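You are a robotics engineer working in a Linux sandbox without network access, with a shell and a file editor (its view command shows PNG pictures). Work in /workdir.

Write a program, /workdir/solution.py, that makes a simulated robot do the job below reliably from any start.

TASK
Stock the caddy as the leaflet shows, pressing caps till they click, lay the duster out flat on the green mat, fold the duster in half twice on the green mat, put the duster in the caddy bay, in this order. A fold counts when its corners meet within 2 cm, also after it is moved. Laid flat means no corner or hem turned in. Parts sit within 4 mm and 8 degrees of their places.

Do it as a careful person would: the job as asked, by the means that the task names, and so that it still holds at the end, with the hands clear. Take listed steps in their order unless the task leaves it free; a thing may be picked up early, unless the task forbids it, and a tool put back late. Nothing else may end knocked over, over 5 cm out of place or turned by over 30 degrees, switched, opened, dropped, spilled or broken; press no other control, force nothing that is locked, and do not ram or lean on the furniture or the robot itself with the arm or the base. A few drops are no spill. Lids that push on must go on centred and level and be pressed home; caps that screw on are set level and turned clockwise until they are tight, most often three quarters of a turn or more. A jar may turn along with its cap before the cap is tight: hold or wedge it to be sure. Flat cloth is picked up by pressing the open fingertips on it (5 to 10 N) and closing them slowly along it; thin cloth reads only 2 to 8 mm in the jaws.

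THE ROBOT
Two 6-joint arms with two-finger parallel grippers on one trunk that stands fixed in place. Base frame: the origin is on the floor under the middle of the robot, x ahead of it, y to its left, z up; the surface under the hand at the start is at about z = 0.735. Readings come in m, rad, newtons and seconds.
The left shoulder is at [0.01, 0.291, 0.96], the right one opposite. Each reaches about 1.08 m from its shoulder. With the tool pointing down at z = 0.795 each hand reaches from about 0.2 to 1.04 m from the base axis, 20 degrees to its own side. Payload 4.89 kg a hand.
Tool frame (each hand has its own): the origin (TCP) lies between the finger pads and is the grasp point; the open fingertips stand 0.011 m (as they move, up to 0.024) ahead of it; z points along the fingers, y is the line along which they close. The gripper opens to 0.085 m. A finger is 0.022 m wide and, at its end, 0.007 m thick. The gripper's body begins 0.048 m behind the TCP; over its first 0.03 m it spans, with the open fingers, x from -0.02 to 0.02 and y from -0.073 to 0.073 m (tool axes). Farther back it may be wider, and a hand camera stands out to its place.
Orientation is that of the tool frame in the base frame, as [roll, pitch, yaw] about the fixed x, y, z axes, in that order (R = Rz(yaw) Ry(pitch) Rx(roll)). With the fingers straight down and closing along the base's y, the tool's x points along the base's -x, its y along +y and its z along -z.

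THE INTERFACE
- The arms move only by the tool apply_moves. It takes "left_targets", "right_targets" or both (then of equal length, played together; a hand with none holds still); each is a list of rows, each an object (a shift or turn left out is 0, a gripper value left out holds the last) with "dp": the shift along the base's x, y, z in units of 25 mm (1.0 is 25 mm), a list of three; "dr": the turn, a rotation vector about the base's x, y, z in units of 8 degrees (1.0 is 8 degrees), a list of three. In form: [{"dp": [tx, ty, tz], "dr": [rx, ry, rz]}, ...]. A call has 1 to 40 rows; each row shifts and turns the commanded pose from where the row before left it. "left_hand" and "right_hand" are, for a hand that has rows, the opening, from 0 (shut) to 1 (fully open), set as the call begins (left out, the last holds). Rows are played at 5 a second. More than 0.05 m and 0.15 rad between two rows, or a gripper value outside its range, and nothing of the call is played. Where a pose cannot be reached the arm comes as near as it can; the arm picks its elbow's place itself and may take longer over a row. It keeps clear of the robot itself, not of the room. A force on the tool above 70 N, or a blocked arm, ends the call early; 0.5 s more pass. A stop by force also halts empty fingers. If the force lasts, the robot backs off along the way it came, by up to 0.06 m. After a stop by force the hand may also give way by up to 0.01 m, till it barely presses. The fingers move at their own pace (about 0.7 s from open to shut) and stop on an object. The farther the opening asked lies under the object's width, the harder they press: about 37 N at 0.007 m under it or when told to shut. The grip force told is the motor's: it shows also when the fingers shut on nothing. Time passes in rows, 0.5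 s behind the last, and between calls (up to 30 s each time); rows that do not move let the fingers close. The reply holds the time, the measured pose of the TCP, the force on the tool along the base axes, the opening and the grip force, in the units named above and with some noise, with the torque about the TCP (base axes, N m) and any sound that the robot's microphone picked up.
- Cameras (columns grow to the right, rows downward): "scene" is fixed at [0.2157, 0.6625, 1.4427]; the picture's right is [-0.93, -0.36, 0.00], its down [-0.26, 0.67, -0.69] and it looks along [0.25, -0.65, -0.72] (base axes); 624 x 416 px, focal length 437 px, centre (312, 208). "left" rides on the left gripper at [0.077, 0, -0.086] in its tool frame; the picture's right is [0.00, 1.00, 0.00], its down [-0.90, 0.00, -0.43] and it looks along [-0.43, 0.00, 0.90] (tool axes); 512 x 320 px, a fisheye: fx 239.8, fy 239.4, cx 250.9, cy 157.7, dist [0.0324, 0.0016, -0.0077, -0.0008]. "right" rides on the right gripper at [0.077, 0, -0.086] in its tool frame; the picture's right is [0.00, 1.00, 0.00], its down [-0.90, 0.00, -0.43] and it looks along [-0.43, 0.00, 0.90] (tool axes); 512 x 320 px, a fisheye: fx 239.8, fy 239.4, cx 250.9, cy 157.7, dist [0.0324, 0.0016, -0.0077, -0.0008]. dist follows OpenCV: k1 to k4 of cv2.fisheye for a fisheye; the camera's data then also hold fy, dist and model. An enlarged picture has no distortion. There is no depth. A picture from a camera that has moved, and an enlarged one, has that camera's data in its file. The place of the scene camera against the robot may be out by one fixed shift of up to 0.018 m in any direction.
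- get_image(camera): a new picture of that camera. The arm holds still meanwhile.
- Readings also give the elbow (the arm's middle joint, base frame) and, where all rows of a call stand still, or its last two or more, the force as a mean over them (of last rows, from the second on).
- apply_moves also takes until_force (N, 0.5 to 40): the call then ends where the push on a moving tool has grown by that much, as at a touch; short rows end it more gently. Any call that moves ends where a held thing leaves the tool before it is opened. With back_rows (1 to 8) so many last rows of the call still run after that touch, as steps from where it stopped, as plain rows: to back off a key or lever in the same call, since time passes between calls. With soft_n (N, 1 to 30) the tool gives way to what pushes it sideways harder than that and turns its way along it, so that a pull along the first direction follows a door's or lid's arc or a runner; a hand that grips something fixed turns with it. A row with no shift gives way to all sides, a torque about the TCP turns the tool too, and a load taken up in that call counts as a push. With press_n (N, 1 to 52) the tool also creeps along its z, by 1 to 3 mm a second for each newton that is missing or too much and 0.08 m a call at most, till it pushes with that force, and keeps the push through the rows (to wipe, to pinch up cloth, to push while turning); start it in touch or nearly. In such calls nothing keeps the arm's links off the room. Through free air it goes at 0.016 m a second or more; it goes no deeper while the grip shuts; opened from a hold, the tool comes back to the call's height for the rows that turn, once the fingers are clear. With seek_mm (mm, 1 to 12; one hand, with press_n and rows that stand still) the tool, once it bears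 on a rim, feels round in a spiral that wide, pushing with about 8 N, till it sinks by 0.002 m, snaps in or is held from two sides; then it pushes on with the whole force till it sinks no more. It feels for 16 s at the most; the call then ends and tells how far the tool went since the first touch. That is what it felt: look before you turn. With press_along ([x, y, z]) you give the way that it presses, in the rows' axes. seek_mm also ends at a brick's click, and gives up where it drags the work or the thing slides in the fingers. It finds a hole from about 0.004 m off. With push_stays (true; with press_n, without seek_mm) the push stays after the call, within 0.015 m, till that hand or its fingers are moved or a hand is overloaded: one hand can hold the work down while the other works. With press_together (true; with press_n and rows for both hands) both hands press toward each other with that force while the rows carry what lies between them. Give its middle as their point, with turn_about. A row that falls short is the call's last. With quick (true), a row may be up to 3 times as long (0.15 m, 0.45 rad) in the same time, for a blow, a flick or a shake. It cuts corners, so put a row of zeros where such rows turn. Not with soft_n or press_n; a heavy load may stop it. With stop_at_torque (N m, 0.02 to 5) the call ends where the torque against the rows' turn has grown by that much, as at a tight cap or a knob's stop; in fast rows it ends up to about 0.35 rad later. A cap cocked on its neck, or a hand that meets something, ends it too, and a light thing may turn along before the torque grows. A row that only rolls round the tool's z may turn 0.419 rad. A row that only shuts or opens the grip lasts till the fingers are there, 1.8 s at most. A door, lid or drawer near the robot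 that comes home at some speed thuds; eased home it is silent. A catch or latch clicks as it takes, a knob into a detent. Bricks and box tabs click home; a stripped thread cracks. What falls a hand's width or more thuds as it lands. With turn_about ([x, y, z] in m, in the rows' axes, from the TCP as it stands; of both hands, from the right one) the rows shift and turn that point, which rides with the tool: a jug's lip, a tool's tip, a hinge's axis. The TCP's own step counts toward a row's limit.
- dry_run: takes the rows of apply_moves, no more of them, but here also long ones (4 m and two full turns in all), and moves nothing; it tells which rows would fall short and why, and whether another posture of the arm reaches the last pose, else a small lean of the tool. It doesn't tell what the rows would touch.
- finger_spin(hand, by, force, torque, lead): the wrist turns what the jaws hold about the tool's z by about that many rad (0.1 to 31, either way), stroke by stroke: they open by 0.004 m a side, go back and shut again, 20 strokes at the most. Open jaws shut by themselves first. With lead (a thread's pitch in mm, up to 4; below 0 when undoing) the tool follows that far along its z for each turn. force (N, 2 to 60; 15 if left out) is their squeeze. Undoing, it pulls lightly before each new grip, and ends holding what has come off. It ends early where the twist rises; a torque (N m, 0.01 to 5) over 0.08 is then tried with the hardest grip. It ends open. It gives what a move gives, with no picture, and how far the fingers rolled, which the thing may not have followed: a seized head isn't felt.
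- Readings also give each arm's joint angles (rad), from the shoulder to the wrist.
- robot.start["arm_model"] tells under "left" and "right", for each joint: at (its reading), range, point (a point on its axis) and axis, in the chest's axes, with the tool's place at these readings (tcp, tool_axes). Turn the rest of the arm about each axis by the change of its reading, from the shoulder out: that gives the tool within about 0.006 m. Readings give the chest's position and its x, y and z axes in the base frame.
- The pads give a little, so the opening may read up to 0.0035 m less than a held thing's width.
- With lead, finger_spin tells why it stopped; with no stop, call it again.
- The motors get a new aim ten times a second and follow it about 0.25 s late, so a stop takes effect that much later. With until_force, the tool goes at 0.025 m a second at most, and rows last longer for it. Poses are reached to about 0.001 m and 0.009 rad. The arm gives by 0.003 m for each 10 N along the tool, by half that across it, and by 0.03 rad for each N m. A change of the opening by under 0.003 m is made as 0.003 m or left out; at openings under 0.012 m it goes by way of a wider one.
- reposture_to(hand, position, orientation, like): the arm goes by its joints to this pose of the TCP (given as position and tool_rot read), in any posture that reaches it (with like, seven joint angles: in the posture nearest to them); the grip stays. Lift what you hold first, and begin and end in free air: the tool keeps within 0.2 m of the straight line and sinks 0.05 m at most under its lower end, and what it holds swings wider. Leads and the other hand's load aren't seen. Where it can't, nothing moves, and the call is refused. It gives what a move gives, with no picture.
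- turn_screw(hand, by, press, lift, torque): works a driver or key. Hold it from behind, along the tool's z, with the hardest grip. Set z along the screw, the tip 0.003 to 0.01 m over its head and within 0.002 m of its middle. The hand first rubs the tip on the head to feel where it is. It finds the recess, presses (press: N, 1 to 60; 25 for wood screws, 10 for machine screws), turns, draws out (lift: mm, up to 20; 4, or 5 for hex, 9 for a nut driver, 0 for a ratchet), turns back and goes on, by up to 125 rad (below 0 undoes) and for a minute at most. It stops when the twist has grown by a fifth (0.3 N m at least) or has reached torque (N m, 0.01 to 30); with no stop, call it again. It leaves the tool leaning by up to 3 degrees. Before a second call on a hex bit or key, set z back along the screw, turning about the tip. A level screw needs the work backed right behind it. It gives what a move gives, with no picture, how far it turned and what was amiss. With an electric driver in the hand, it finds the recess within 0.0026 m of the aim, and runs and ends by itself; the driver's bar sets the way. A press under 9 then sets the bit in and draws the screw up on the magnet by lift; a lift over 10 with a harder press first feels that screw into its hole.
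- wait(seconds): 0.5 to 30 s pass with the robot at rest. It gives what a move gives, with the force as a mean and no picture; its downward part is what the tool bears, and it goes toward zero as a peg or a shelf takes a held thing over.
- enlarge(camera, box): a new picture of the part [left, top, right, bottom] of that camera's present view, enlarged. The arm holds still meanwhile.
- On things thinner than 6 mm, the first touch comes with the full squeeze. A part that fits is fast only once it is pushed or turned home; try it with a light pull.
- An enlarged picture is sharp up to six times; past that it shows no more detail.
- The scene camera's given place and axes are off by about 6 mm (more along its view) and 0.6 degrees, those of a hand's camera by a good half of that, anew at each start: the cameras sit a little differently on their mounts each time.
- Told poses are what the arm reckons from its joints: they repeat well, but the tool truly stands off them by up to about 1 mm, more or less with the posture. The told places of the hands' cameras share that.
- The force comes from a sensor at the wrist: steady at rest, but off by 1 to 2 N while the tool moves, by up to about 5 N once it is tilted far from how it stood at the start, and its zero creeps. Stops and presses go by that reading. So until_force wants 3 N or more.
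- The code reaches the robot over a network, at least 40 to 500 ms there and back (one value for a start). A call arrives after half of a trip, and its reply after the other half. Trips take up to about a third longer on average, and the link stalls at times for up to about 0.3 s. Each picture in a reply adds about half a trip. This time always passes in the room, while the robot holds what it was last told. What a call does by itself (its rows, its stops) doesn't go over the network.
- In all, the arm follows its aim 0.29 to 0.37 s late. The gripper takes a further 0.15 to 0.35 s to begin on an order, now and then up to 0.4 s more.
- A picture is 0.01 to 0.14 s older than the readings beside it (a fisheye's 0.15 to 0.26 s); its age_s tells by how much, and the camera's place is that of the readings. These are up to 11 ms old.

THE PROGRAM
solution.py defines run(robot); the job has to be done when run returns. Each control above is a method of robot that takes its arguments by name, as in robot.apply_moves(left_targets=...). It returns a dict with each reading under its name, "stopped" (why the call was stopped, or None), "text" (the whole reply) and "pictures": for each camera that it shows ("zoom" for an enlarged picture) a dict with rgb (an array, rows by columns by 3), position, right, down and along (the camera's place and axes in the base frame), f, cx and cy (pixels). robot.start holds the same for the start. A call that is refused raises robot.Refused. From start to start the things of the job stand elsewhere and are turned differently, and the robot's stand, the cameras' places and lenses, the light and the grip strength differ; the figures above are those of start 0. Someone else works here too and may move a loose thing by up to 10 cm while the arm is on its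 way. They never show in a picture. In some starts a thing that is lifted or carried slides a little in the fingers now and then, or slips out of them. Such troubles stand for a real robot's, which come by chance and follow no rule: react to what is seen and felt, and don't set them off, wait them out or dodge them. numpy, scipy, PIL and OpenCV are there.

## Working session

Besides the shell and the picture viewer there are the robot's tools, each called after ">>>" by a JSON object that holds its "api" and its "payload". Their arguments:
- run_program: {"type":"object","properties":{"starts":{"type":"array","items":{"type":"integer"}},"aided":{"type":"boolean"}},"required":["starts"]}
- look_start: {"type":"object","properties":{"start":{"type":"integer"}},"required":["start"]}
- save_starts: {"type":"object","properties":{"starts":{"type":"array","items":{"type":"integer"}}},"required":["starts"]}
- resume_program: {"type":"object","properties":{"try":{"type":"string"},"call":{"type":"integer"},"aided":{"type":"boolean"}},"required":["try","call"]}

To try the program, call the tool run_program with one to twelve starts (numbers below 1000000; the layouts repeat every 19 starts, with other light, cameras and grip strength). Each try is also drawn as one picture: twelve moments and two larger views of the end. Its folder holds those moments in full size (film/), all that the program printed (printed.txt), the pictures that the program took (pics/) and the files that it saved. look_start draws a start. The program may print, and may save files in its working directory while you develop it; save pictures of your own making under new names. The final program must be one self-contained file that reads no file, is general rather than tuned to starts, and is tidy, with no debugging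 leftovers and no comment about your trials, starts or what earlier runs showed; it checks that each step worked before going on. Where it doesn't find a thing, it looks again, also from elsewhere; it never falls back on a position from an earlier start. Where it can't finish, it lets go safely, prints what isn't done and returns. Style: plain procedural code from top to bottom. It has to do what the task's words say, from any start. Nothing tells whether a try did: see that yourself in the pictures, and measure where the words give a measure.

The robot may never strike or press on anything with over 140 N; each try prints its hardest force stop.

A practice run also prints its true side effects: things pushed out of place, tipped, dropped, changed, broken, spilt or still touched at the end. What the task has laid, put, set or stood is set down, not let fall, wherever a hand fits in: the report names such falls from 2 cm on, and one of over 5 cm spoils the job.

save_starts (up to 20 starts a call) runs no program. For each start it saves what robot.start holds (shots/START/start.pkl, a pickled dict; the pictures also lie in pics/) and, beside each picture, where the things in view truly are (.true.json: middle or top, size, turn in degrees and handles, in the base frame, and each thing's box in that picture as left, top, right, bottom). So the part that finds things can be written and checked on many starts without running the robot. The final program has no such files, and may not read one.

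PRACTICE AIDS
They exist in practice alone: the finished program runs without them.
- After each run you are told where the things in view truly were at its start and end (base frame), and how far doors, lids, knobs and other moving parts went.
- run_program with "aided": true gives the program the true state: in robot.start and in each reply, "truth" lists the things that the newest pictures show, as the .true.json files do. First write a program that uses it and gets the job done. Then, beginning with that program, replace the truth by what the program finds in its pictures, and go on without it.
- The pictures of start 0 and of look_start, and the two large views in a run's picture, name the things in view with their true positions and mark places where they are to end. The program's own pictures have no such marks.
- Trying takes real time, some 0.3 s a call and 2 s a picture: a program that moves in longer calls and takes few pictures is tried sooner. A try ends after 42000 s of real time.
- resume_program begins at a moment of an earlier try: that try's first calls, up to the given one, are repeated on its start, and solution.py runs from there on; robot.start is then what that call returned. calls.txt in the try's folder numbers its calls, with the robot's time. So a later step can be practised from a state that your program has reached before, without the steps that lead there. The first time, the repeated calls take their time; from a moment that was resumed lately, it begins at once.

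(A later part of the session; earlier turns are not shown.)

```bash
cd /workdir && cat src/p1_base.py; cat build.py
```

```text
"""Stock the cleaning caddy, spread the duster, fold it twice and put it in the caddy bay.

A hand's pose is six numbers: the TCP (x, y, z), the yaw of the tool, and its lean, a level
vector that points where the fingers point and is as long as their angle from straight down.
"""
import cv2
import numpy as np
from scipy import ndimage
from scipy.optimize import least_squares
from scipy.spatial import ConvexHull
from scipy.spatial.transform import Rotation

TABLE = 0.735
OPEN = 0.085
CLEAR = 0.93
UP = np.array([0.0, 0.0, 1.0])
SIDE = {"left": 1, "right": -1}
OTHER = {"left": "right", "right": "left"}
DOWN = np.diag([-1.0, 1.0, -1.0])
LENS = np.array([0.077, 0.0, -0.086])
LENS_AXES = np.array([[0.0, -0.903, -0.43], [1.0, 0.0, 0.0], [0.0, -0.43, 0.903]])

# Hue from and to, in degrees, and the least and most saturation.
PAINTS = {"red": (345, 17, 0.45, 2), "orange": (17, 30, 0.62, 2), "brown": (25, 41, 0.42, 0.75),
          "yellow": (38, 64, 0.46, 2), "green": (78, 122, 0.40, 2), "mat": (112, 160, 0.17, 0.45),
          "teal": (160, 198, 0.25, 2), "blue": (198, 240, 0.20, 2)}

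bot = {}


# ---------------------------------------------------------------- geometry

def heading(angle):
    return np.array([np.cos(angle), np.sin(angle), 0.0])


def bearing(vector):
    return np.arctan2(vector[1], vector[0])


def spin(angle):
    return Rotation.from_rotvec([0.0, 0.0, angle]).as_matrix()


def wrap(angle, period=2 * np.pi):
    return (angle + period / 2) % period - period / 2


def length(vector):
    return np.linalg.norm(vector, axis=-1)


def unit(vector):
    return vector / (length(vector)[..., None] + 1e-12)


def at_height(point, z):
    return np.array([point[0], point[1], z])


def pose(point, yaw=0.0, lean=0.0, toward=None):
    """The fingers lean toward the bearing given, or else away from the hand's camera."""
    way = heading(yaw if toward is None else toward)
    return np.array([*point, yaw, lean * way[0], lean * way[1]])


def shifted(start, shift):
    return start + np.array([*shift, 0.0, 0.0, 0.0])


def raised(where, z):
    return np.array([where[0], where[1], z, *where[3:]])


def tool_axes(where):
    return Rotation.from_rotvec([where[5], -where[4], 0.0]).as_matrix() @ spin(where[3]) @ DOWN


def pose_from(point, axes, near):
    """The pose with these tool axes, its yaw counted so as to lie near the one given."""
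    lean = unit(axes[:2, 2]) * np.arccos(np.clip(-axes[2, 2], -1, 1))
    twist = Rotation.from_rotvec([lean[1], -lean[0], 0.0]).as_matrix().T @ axes @ DOWN
    return np.array([*point, near + wrap(bearing(twist[:, 0]) - near), *lean])


def carried(where, point, goal, turn):
    """The pose at which a point that rides with the tool is at the goal, after a turn by that rotation vector."""
    turning = Rotation.from_rotvec(turn).as_matrix()
    return pose_from(goal + turning @ (where[:3] - point), turning @ tool_axes(where), where[3] + turn[2])


def fingertips(where):
    return where[:3] + 0.024 * tool_axes(where)[:, 2]


def gripping(point, fingers, closing, near):
    """The pose with the shut fingertips at the point, the fingers pointing and closing those ways, and a yaw near the one given."""
    return pose_from(point - 0.024 * fingers, np.array([np.cross(closing, fingers), closing, fingers]).T, near)


def on_tips(point, yaw, lean):
    """The pose at which the shut fingertips are at the point."""
    where = np.array([0.0, 0.0, 0.0, yaw, lean[0], lean[1]])
    return shifted(where, point - fingertips(where))


# ---------------------------------------------------------------- readings and moves

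def here(hand):
    now = bot["now"]
    axes = Rotation.from_euler("xyz", now[hand + "_tool_rot"]).as_matrix()
    joints = now[hand + "_joint angles"]
    return pose_from(now[hand + "_position"], axes, SIDE[hand] * (joints[6] - joints[0]))


def gap(hand):
    return bot["now"][hand + "_gripper_width"]


def force(hand):
    return np.array(bot["now"][hand + "_force"])


def easy_yaw(hand, point):
    """The yaw at which the wrist stands in the middle of its range."""
    reach = point[:2] - shoulder(hand)[:2]
    return bearing(reach) + SIDE[hand] * np.arcsin(min(1.0, 0.13 / length(reach)))


def wrist_spared(hand, where, turn):
    """The grip, or the same one with the hand half a turn round if its wrist would come to its end during the turn."""
    off = where[3] + turn / 2 - easy_yaw(hand, where)
    if abs(off) + abs(turn) / 2 < 2.5 or abs(off) < np.pi / 2:
        return where
    return np.array([*where[:3], where[3] - np.pi * np.sign(off), *where[4:]])


def rows_through(start, path):
    rows = []
    for before, after in zip([start, *path], path):
        turn = Rotation.from_matrix(tool_axes(after) @ tool_axes(before).T).as_rotvec()
        rows.append({"dp": ((after[:3] - before[:3]) / 0.025).tolist(),
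                     "dr": (turn / np.radians(8)).tolist()})
    return rows


def play(paths, jaws=None, **options):
    """Run the hands through lists of poses; returns why they were stopped, or None."""
    rows = {hand: rows_through(here(hand), path) for hand, path in paths.items()}
    for hand, opening in (jaws or {}).items():
        options[hand + "_hand"] = float(np.clip(opening / OPEN, 0, 1))
    count = len(next(iter(rows.values())))
    calls = -(-count // 40)
    for k in range(calls):
        part = slice(k * count // calls, (k + 1) * count // calls)
        targets = {hand + "_targets": rows[hand][part] for hand in rows}
        bot["now"] = bot["robot"].apply_moves(**targets, **options)
        bot["clicks"] += sum(line.startswith("heard") and ("snap" in line or "click" in line)
                             for line in bot["now"]["text"].splitlines())
        stopped = bot["now"]["stopped"]
        if stopped and ("passed its limit" in stopped or "blocked" in stopped):
            raise RuntimeError("an arm ran into something")
        if stopped:
            return stopped
    return None


def line(starts, goals, step=0.045, turn=0.13, ease=0.0):
    """Straight paths of equal length; ease, up to 1, softens their start and end."""
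    need = max(max(length(goals[h][:3] - starts[h][:3]) / step,
                   (abs(goals[h][3] - starts[h][3]) + length(goals[h][4:] - starts[h][4:])) / turn)
               for h in goals)
    count = max(1, int(np.ceil(need * (1 + ease))))
    share = np.arange(1, count + 1) / count
    share = share - ease * np.sin(2 * np.pi * share) / (2 * np.pi)
    return {h: [starts[h] + s * (goals[h] - starts[h]) for s in share] for h in goals}


def route(stops, **pace):
    """One path through several sets of goals."""
    starts = {hand: here(hand) for hand in stops[0]}
    paths = {hand: [] for hand in starts}
    for goals in stops:
        for hand, part in line(starts, goals, **pace).items():
            paths[hand] += part
        starts = goals
    return paths


def move(*stops, jaws=None, **pace):
    """Go through the goals; False if something left the fingers on the way."""
    if play(route(stops, **pace), jaws):
        return False
    for _ in range(2):
        if max(length(here(hand)[:3] - goal[:3]) for hand, goal in stops[-1].items()) < 0.015:
            return True
        play(route(stops[-1:], step=0.02))
    raise RuntimeError("a hand can't get to where it is needed")


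def short_hands(*stops):
    paths = route(stops, step=0.25, turn=0.6)
    targets = {hand + "_targets": rows_through(here(hand), paths[hand]) for hand in paths}
    text = bot["robot"].dry_run(**targets)["text"]
    if "every row is in reach" in text:
        return []
    return [hand for hand in paths if hand + " hand would" in text] or list(paths)


def reachable(*stops):
    return not short_hands(*stops)


def shoulder(hand):
    return np.array([0.06, 0.42 * SIDE[hand], 0.96])


def eased(hand, where, level_pads):
    """The pose leaning a little more, so that a far wrist comes nearer and one at the body moves off."""
    wrist = where[:3] - 0.26 * tool_axes(where)[:, 2]
    change = np.zeros(3)
    if length(wrist - shoulder(hand)) > 0.80:
        change = unit(at_height(wrist - shoulder(hand), 0.0))
    elif wrist[0] < 0.36:
        change = heading(np.pi)
    if level_pads:
        change = heading(where[3]) * np.sign(change @ heading(where[3]))
    return on_tips(fingertips(where), where[3], where[4:] + 0.1 * change[:2])


def within_reach(*stops, level_pads=False):
    """The goals, with the hands leaning as they must to get there; None if no lean will do."""
    for _ in range(5 if level_pads else 9):
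        short = short_hands(*stops)
        if not short:
            return stops
        stops = [{hand: eased(hand, where, level_pads) if hand in short else where for hand, where in goals.items()}
                 for goals in stops]
    return None


def stay(hands, rows=2, jaws=None, **options):
    return play({hand: [here(hand)] * rows for hand in hands}, jaws, **options)


def set_jaws(jaws):
    stay(list(jaws), 2, jaws)


def feel(goals, newtons, step=0.005):
    """Creep toward the goals; True if something was met on the way."""
    return play(route([goals], step=step), until_force=newtons) is not None


def parked(hand):
    return pose([0.46, 0.50 * SIDE[hand] + 0.08, 1.10])


def risen(hand, z):
    """The hand's pose at least that high, and drawn in as far as the arm's length calls for."""
    where = raised(here(hand), max(z, here(hand)[2]))
    reach = where[:3] - 0.242 * tool_axes(where)[:, 2] - shoulder(hand)
    return shifted(where, -max(0.0, length(reach) - 0.87) * unit(at_height(reach, 0.0)))


def park(*hands):
    """Rise clear of everything on the table, then go aside."""
    hands = [hand for hand in hands if length(here(hand) - parked(hand)) > 0.03]
    if hands:
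        move({hand: risen(hand, 0.95) for hand in hands}, {hand: parked(hand) for hand in hands})


# ---------------------------------------------------------------- cameras

def corrected(view, mount):
    """The view with its camera shifted and turned by mount, in the tool's axes."""
    told = np.array([view["right"], view["down"], view["along"]]).T
    return dict(view, origin=view["position"] + view["tool"] @ mount[:3],
                axes=Rotation.from_rotvec(view["tool"] @ mount[3:]).as_matrix() @ told)


def project(view, points):
    x, y, z = np.moveaxis((points - view["origin"]) @ view["axes"], -1, 0)
    if view.get("model") != "fisheye":
        z = np.maximum(z, 1e-4)
        return np.stack([view["cx"] + view["f"] * x / z, view["cy"] + view["f"] * y / z], -1)
    off = np.hypot(x, y) + 1e-12
    angle = np.arctan2(off, z)
    scale = angle * np.polyval([*view["dist"][::-1], 1.0], angle ** 2) / off
    return np.stack([view["cx"] + view["f"] * x * scale, view["cy"] + view["fy"] * y * scale], -1)


def look(hand, point, size):
    """An enlarged picture of a field of that size round the point."""
    where = here(hand)
    axes = tool_axes(where)
    lens = dict(bot["lens"][hand], origin=where[:3] + axes @ LENS, axes=axes @ LENS_AXES)
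    half = min(158.0, lens["f"] * np.arctan(size / 2 / length(point - lens["origin"])))
    u, v = np.clip(project(lens, point), half, np.array([512, 320]) - half)
    box = [float(edge) for edge in (u - half, v - half, u + half, v + half)]
    picture = bot["robot"].enlarge(camera=hand, box=box)["pictures"]["zoom"]
    view = dict(picture, tool=axes, size=size, colour=picture["rgb"].astype(np.float32) * bot["balance"][hand])
    log_view(view)
    return corrected(view, bot["mount"][hand])


def viewpoint(point, distance, yaw=0.0, slant=0.0, toward=None):
    """The pose from which the camera sees the point clear of the fingers, at that slant from above."""
    where = pose([0.0, 0.0, 0.0], yaw, slant, toward)
    where[4:] -= 0.15 * heading(yaw)[:2]
    where[:3] = point - tool_axes(where) @ (LENS + distance * np.array([-np.sin(0.15), 0.0, np.cos(0.15)]))
    return where


def go_and_face(hand, point, distance, yaw=0.0, slant=0.0, toward=None):
    """Rise, and go to that viewpoint or one like it that is in reach."""
    above = {hand: risen(hand, CLEAR)}
    goals = [viewpoint(point, distance, yaw + turn, slant * share, toward)
             for share in (1.0, 0.6) for turn in (0.0, 0.7, -0.7, 1.4, -1.4)]
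    goals += [viewpoint(point, distance, yaw, slant + more) for more in (0.15, 0.3, 0.6)]
    goal = next((goal for goal in goals if reachable(above, {hand: goal})), None)
    if goal is not None:
        move(above, {hand: goal})
        stay([hand], 1)


def look_from(hand, point, distance, yaw=0.0, slant=0.0, toward=None, field=0.74):
    """A picture from that viewpoint; field is its size as a share of the distance."""
    go_and_face(hand, point, distance, yaw, slant, toward)
    return look(hand, point, field * distance)


def sample(image, pixels):
    pixels = pixels.astype(np.float32)
    return cv2.remap(image, pixels[..., 0], pixels[..., 1], cv2.INTER_LINEAR)


def plan_view(view, centre, half, z, cell=0.001):
    """The picture laid out on a level plane: its colours, and the place of each cell."""
    steps = np.arange(half, -half, -cell)
    x, y = np.meshgrid(centre[0] + steps, centre[1] + steps, indexing="ij")
    places = np.stack([x, y, np.full_like(x, z)], -1)
    return sample(view["colour"], project(view, places)), places


def tint(colour):
    """Hue in degrees, saturation from 0 to 1, and brightness."""
    soft = cv2.GaussianBlur(colour, (3, 3), 0)
    return np.moveaxis(cv2.cvtColor(soft, cv2.COLOR_RGB2HSV), -1, 0)


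def paint(colour, name):
    hue, saturation, brightness = tint(colour)
    if name == "black":
        return brightness < 0.3 * np.percentile(brightness, 90)
    hue_from, hue_to, least, most = PAINTS[name]
    return ((hue - hue_from) % 360 < (hue_to - hue_from) % 360) & (least < saturation) & (saturation < most) & (brightness > 20)


def largest(mask):
    labels, count = ndimage.label(mask)
    if count == 0:
        return mask
    return labels == 1 + np.argmax(np.bincount(labels.ravel())[1:])


def on_level(view, pixel, z):
    """Where the line of sight through a pixel meets that height."""
    ray = view["axes"] @ [pixel[0] - view["cx"], pixel[1] - view["cy"], view["f"]]
    return view["origin"] + ray * (z - view["origin"][2]) / min(ray[2], -1e-6)
import sys,os,re
parts=[f for f in ('p1_base','p2_parts','p3_cloth','p4_fold','p5_run') if os.path.exists(f'src/{f}.py')]
s='\n\n'.join(open(f'src/{f}.py').read() for f in parts)
if sys.argv[1]=='final':
    s=''.join(l for l in s.splitlines(True) if not re.match(r'\s*log(_\w+)?\(',l))
else:
    s+='\n\n'+open('src/dev_head.py').read()+'CAL2 = '+open('src/cal.txt').read()+'\n'+open('src/x_head.py').read()+'\n'+open(sys.argv[2]).read()
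compile(s,'solution.py','exec'); open('solution.py','w').write(s)
```

```bash
cd /workdir && cat src/x_head.py src/m_fold.py src/m_job.py; cat src/dev_head.py; cat mkcal.py
```

```text
CAL = {18: ([0.00311, 0.00152, -0.00999, 0.00363, 0.00712, -0.0039], [0.968, 1, 1.053], [0.653, 0.187], 87.2),
       0: ([-0.00022, 0.00058, -0.00804, -2e-05, -0.00046, 0.00359], [0.983, 1, 1.019], [0.457, 0.171], 3.8),
       6: ([-0.0035, -0.00146, 0.00242, 0.00205, -0.00036, 0.00177], [0.957, 1, 1.013], [0.49, 0.339], 6.3)}
def setup(robot):
    robot = dev_begin(robot); robot.get_image(camera="scene")
    mount, balance, spot, angle = CAL2.get(startno()) or CAL[startno()]
    if isinstance(mount, list): mount, balance = {"left": mount}, {"left": balance}
    for h in mount: bot["mount"][h] = np.array(mount[h]); bot["balance"][h] = np.array(balance[h], np.float32)
    spot = at_height(spot, MAT_TOP)
    bot["mat"] = {"middle": spot, "centre": np.clip([0.52, 0.15, MAT_TOP], spot - [0.035, 0.03, 0.0], spot + [0.03, 0.0, 0.0]), "yaw": wrap(np.radians(angle), np.pi / 2)}
    t = TRUTH.get("cleaning caddy") or {"centre": spot + [-0.04, -0.44, 0], "yaw": 115}; a = np.radians(t["yaw"] + 90)
    bot["caddy"] = thing(CADDY, at_height(t["centre"], TABLE) - 0.0245 * heading(a), spin(a))
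    return robot
def side_shot(name):
    c = np.array(TRUTH["duster"]["centre"]); p = bot["robot"].get_image(camera="scene")["pictures"]["scene"]
    u, v = project(dict(p, origin=p["position"], axes=np.array([p["right"], p["down"], p["along"]]).T), c)
    u, v = np.clip(u, 110, 514), np.clip(v, 90, 326)
    log_picture(name, bot["robot"].enlarge(camera="scene", box=[float(u - 110), float(v - 90), float(u + 110), float(v + 90)])["pictures"]["zoom"]["rgb"])
def peek(spot, toward, name="peek"):
    v = look_from("left", at_height(spot, 0.75), 0.26, toward, 0.9, field=0.8); log_picture(name, v["rgb"])
def runno(): return int(os.path.basename(os.getcwd())[:3])
def spread_log(tag=""):
    k = np.array(TRUTH["duster"]["own_corners"]); d = length(k[:, None] - k[None])
    log(" SPREAD", tag, round(d.max() * 1000), [round(d[i, (i + 1) % 4] * 1000) for i in range(4)], np.round((k - k.mean(0)) * 1000).astype(int).tolist())
def offs(tag):
    bot["robot"].get_image(camera="scene"); t = TRUTH["duster"]; k = np.array(t["own_corners"]); d = length(k[:, None] - k[None])
    a = bearing(k.mean(0) - t["centre"]) - np.pi / 4
    log(" OFF", tag, round(d.max() * 1000), np.round((k - [*k.mean(0)[:2], k[:, 2].min()]) @ spin(a) * 1000).astype(int).tolist(), t["top_z"])
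def run(robot):
    try:
        robot = setup(robot); PEEK[0] = False
        rim = view_duster(mat_point(0.0, 0.0), 0.55)
        fold_once(rim) and fold_again(); set_down()
        rim = view_duster(mat_point(0.04, -0.03, MAT_TOP + 0.008), 0.42); offs("packet"); folded(rim, 2)
        tips = loose_tips(rim); log("TIPS", length(tips[:, None] - tips).max()); unfold(rim, tips); set_down()
        rim = view_duster(mat_point(0.0, 0.0), 0.55); folded(rim, 0)
    except Exception:
        log("FAILED", traceback.format_exc()[-600:])
_run = run
def run(robot):
    PEEK[0] = True; MINUTES[0] = 150
    try:
        _run(Spy(robot)); log("DONE"); spread_log()
    except KeyError as e:
        log("ENOUGH", repr(e))
    except Exception:
        log("FAILED", traceback.format_exc()[-600:])
import os, time, pickle, traceback
_log = open("log.txt", "a"); _t0 = time.time(); _n = [0]
def log(*a): print(f"[{bot['now']['t']:.0f} w{time.time()-_t0:.0f} c{_n[0]}]", *a, file=_log, flush=True)
def log_picture(name, colour): cv2.imwrite(f"{name}_{_n[0]:03d}.png", np.clip(colour, 0, 255).astype(np.uint8)[..., ::-1])
TAG = [""]
def log_view(view):
    d = {k: v for k, v in view.items() if k not in ("rgb", "colour")}
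    d["png"] = cv2.imencode(".png", view["rgb"])[1]; d["tag"] = TAG[0]; d["truth"] = dict(TRUTH); d["now"] = {k: v for k, v in bot["now"].items() if k.startswith(("left_", "right_"))}
    d["mount"] = dict(bot["mount"]); d["balance"] = dict(bot["balance"])
    os.makedirs("views", exist_ok=True); pickle.dump(d, open(f"views/{_n[0]:03d}.pkl", "wb"))
TRUTH = {}
def log_truth(tag, hand):
    if not TRUTH: return
    if hand: bot["robot"].get_image(camera="scene")
    d = TRUTH.get("duster")
    if d:
        k = np.array(d["own_corners"])
        log(" T", tag, d["lies_open"], d["top_z"], np.round((k - (here(hand)[:3] if hand else 0)) * 1000).astype(int).tolist())
TN = {'bottle':'cleaner bottle','tube':'swab tube','brush':'dusting brush','blower':'air blower'}
def log_error(name, item):
    t = TRUTH.get(TN.get(name, name))
    if t: log(" T err", ((middle_of(item) - t["centre"]) * 1000).round(1), t["tilt"])
def log_caddy(name):
    t = TRUTH.get("caddy bay")
    if t: log(" T caddy", ((bot["caddy"]["place"] - t["top"]) * 1000).round(1)[:2], np.degrees(wrap(bearing(bot["caddy"]["axes"][:, 0]) - np.radians(t["yaw"] + 90))).round(1))
def log_held(name, held):
    t = TRUTH.get(TN.get(name, name))
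    if t: log(" T held", ((np.array(t["centre"]) - middle_of(held)) @ tool_axes(here("right")) * 1000).round(1), t["tilt"])
def log_placed(name):
    if not TRUTH: return
    bot["robot"].get_image(camera="right"); t = TRUTH.get(TN.get(name, name))
    log(" T placed", name, ((np.array(t["centre"]) - socket_point(name)) @ bot["caddy"]["axes"] * 1000).round(1), t["tilt"])
def startno(): return int(os.getcwd().split("start")[-1].split("_")[0])
class Spy:
    def __init__(s, r):
        s.r = r; s.start = r.start; s.Refused = r.Refused; s.seen(r.start)
    def seen(s, got):
        for t in got.get("truth") or []: TRUTH[t["name"]] = t
    def __getattr__(s, name):
        def call(**k):
            got = getattr(s.r, name)(**k); _n[0] += 1; s.seen(got)
            if got.get("stopped") and "as was asked" not in got["stopped"]: log("STOP", got["stopped"][:260])
            if name == "dry_run":
                if "every row" not in got["text"]: log("DRY", got["text"][:140])
            elif name not in ("enlarge", "get_image"):
                for l in got["text"].split("\n"):
                    if not l.startswith(("t:", "left_", "right_", "chest", "stopped", "left joints allow", "right joints allow", "stops so far")): log("TXT", l[:220])
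            return got
        return call
def dev_begin(robot):
    robot = Spy(robot)
    lens = {h: robot.start["pictures"].get(h) or robot.get_image(camera=h)["pictures"][h] for h in SIDE}
    bot.update(robot=robot, now=robot.start if "left_position" in robot.start else robot.r.wait(seconds=0.5), lens=lens,
               survey=[], lays=[], clicks=0, stocked=[], mount={h: np.zeros(6) for h in SIDE}, balance={h: np.ones(3, np.float32) for h in SIDE})
    return robot
def log_stop(attempt):
    if attempt >= bot.get("most", 99): raise RuntimeError("enough")
PEEK = [False]
def log_peek(hand, size=0.12):
    if PEEK[0]: log_picture("peek", np.rot90(look(hand, fingertips(here(hand)), size)["rgb"], 2))
def log_caddy_state():
    if not TRUTH: return
    bot["robot"].get_image(camera="right"); t = TRUTH["cleaning caddy"]
    log(" T caddy", t["centre"], t["yaw"], t.get("tilt"), gap("right"), force("right"), bot["now"]["right_wrist_torque"])
STEPS = [0]; MINUTES = [999]
def log_stage(stage, tries):
    STEPS[0] += 1; log("STAGE", stage, tries)
    if STEPS[0] > bot.get("most", 99) or stage == 0 and time.time() - _t0 > 60 * MINUTES[0]: raise KeyError("enough")
LEV = {}
def log_lever(hands, zero):
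    out = []
    for h in hands:
        w = np.array([*bot["now"][h + "_force"], *bot["now"][h + "_wrist_torque"]])
        if zero: LEV[h] = w
        else:
            w = w - LEV[h]; ax = tool_axes(here(h)); out.append((h[0], round(w[2], 1), round(1000 * (w[3:] @ ax[:, 0]) / max(w[2], 1)), round(1000 * (here(h)[2] - 0.7594), 1), round(length(here(h)[4:]), 1)))
    if out: log("lever", out)
def log_sides(rim, packet):
    if not packet: return
    log_offs("packet")
def log_offs(tag):
    if TRUTH: offs(tag)
def log_side():
    if not PEEK[0]: return
    p = bot.setdefault("scene", None) or bot["robot"].get_image(camera="scene")["pictures"]["scene"]; bot["scene"] = p
    u, v = project(dict(p, origin=p["position"], axes=np.array([p["right"], p["down"], p["along"]]).T), mat_point(0.03, -0.03, 0.79))
    log_picture("scene", bot["robot"].enlarge(camera="scene", box=[float(u - 65), float(v - 65), float(u + 65), float(v + 65)])["pictures"]["zoom"]["rgb"])
# mkcal.py RUNPREFIX... : calibration and mat of those runs' starts, for resumes
import sys,glob,pickle,re,os,numpy as np
C=eval(open('src/cal.txt').read()) if os.path.exists('src/cal.txt') else {}
for p in sys.argv[1:]:
  for d in glob.glob(f'runs/{p}*'):
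    v=pickle.load(open(sorted(glob.glob(d+'/views/*.pkl'),key=os.path.getmtime)[-1],'rb'))
    l=[l for l in open(d+'/log.txt') if '] mat [' in l][-1]; n=[float(x) for x in re.findall(r'-?\d+\.?\d*',l.split('mat')[1])]
    C[int(d.split('start')[-1])]=({h:v['mount'][h].round(5).tolist() for h in v['mount']},{h:[round(float(x),3) for x in v['balance'][h]] for h in v['mount']},n[:2],n[-1])
open('src/cal.txt','w').write(repr(C)); print(sorted(C))
```

```bash
cd /workdir && python3 mkcal.py 091; cat s5.py; cat ed.py; cat f3.py; cat steps.sh; cat lg.sh; ls runs | tail -20
```

```text
[34, 38, 39, 40, 41, 52, 61, 63, 65, 68, 70, 75, 76, 79, 81, 82, 83, 85, 86, 88, 90, 92, 93, 94, 114, 116, 117, 118, 119, 120, 123, 124, 127, 130, 131, 132]
# far corner of each strip view, with truth
import glob,re,sys,pickle
exec(open('/workdir/mock.py').read())
sys.path.insert(0,'/workdir'); from mont import mont
S=[]
for d in sorted(sum([glob.glob(f'/workdir/runs/{a}*') for a in ('081','089','091')],[])):
    for l in open(d+'/log.txt'):
        if ' T view' in l: view=np.array(eval(l[l.index('[['):]))
        if 'folded? 0' in l: flat=view
        if '] strip' in l:
            far=np.argsort(-view[:,0]); f=sorted(far[:2],key=lambda i:-flat[i,1]); n=sorted(far[2:],key=lambda i:flat[i,1]); order=[f[1],f[0],n[1],n[0]]
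            S.append((d.split('/')[-1],int(re.search(r' c(\d+)\]',l)[1]),view[order]/1000,flat[order]/1000))
pickle.dump(S,open('/workdir/strips.pkl','wb'))
S.sort(key=lambda s:-length((s[2][1]-s[2][0])[:2])); ims=[]
for r,n,k,fl in S[:15]+S[-3:]:
    v=stored(r,n); c=at_height(k[:2].mean(0)-[0.015,0.015,0],0.741); im,_=plan_view(v,c,0.05,0.741,0.0005); im=np.clip(im,0,255).astype(np.uint8)[...,::-1].copy()
    cv2.putText(im,'%s %s z%d f%d,%d'%(r.split('start')[1],((k[1]-k[0])[:2]*1000).round().astype(int),k[1,2]*1000-738,fl[0,2]*1000-738,fl[1,2]*1000-738),(2,12),0,0.42,(255,255,255),1); ims.append(im)
mont(ims,'/workdir/v/b.png',6); print(len(S))
def sub(s,a,b,new):
    i=s.index(a); j=s.index(b,i) if b else len(s); return s[:i]+new+s[j:]
def rep(s,a,b):
    assert s.count(a)==1,(a,s.count(a)); return s.replace(a,b)
# f3.py RUN.. : corners (FB,FT,NT,NB) of every packet in the packet's axes; best common shift
import sys,glob,re,numpy as np,itertools
D=[]
for d in sorted(sum([glob.glob(f'runs/{a}*') for a in sys.argv[1:]],[])):
    order=None
    for l in open(d+'/log.txt'):
        if ' T view' in l: view=np.array(eval(l[l.index('[['):]))
        if 'folded? 0' in l: flat=view
        if '] strip' in l:
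            far=np.argsort(-view[:,0]); f=sorted(far[:2],key=lambda i:-flat[i,1]); n=sorted(far[2:],key=lambda i:flat[i,1]); 
            # the half that lay left in the flat state ends up on top?
            order=[f[1],f[0],n[1],n[0]]; so=np.r_[view[order[2],:2]-view[order[3],:2],view[order[1],:2]-view[order[0],:2]]; sz=view[order,2]-738
        if 'OFF packet' in l and order:
            k=np.array(eval(l[l.index('[['):l.index(']]')+2]))[order].astype(float); k[:,:2]-=k[:2,:2].mean(0); D.append((d[5:],k,so,sz))
def sp(k,dim): return max(np.linalg.norm((a-b)[:dim]) for a,b in itertools.combinations(k,2))
def adj(k,dim): return max(np.linalg.norm((k[i]-k[i-1])[:dim]) for i in range(4))
for n,k,so,sz in D: print(n,' '.join('(%3d,%3d,%2d)'%tuple(c) for c in k),'xy %d 3D %d adj %d %d'%(sp(k,2),sp(k,3),adj(k,2),adj(k,3)),'strip',so,sz)
for dx in (0,-3,-6,-9):
    print(dx,[ '%d: %.1f/%.1f'%(dy,np.mean([sp(k+np.outer([0,0,1,1],[dx,dy,0]),2) for _,k,_,_ in D]),max(sp(k+np.outer([0,0,1,1],[dx,dy,0]),2) for _,k,_,_ in D)) for dy in (-2,0,2,4,6)])
#!/bin/bash
# steps.sh RUNPREFIX : one line per start with the duster steps
for d in runs/$1*; do echo -n "${d##*start}: "; python3 - $d <<'P'
import sys,re
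out=[];share=''
for l in open(sys.argv[1]+'/log.txt'):
    m=re.match(r'\[(\d+) w(\d+) c(\d+)\] (.*)',l)
    if not m: continue
    t=re.sub(r'np\.float64\(([^)]*)\)',r'\1',m[4]); w=t.split(); last=m
    if t.startswith('folded?'): share=w[3].lstrip('0')
    elif w[0]=='STAGE': out.append(f"|c{m[3]} {share} S{w[1]}")
    elif w[0]=='pinched': out.append('p'+','.join(str(round(float(x)*1e4)) for x in re.findall(r'\[([0-9., ]+)\]',t)[0].split(',')))
    elif w[0]=='HELD': out.append(('L' if w[2]=='True' else 'T')+w[3].lstrip('0')+'@'+m[3])
    elif w[0]=='straddled': out.append('str'+str(round(float(w[1])*1e4)))
    elif w[0]=='span': out.append('sp'+w[1][2:])
    elif w[0]=='edge': out.append(w[2])
    elif w[0]=='corner': out.append(w[3][0]+str(round(float(w[2])*1e3)))
    elif w[0]=='scooped': out.append('s'+w[1][0].upper()+str(round(float(w[-1])*1e4)))
    elif w[0] in('STOP','TROUBLE','DONE','FAILED'): out.append(w[0]+m[3])
    elif w[0]=='SPREAD': out.append('SPREAD'+w[1])
print(' '.join(out),f"t{last[1]} w{int(last[2])//60}m")
P
done
#!/bin/bash
# lg.sh RUNGLOB PATTERN [maxlines]
for d in runs/$1*; do echo "== $d"; grep -E "$2" $d/log.txt | sed -E 's/np.False_/U/g; s/np.True_/L/g; s/np.float(64|32)//g; s/array//g; s/ +/ /g; s/\[ /[/g; s/ \]/]/g; s/^\[([0-9]+) w[0-9]+ (c[0-9]+)\]/\2/' | cut -c1-${W:-170} | tail -${3:-60}; done
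089_start96
089_start97
089_start99
090_start61
090_start99
091_start114
091_start116
091_start117
091_start118
091_start119
091_start120
091_start123
091_start124
091_start127
091_start130
091_start131
091_start132
092_start25
092_start6
092_start63
```

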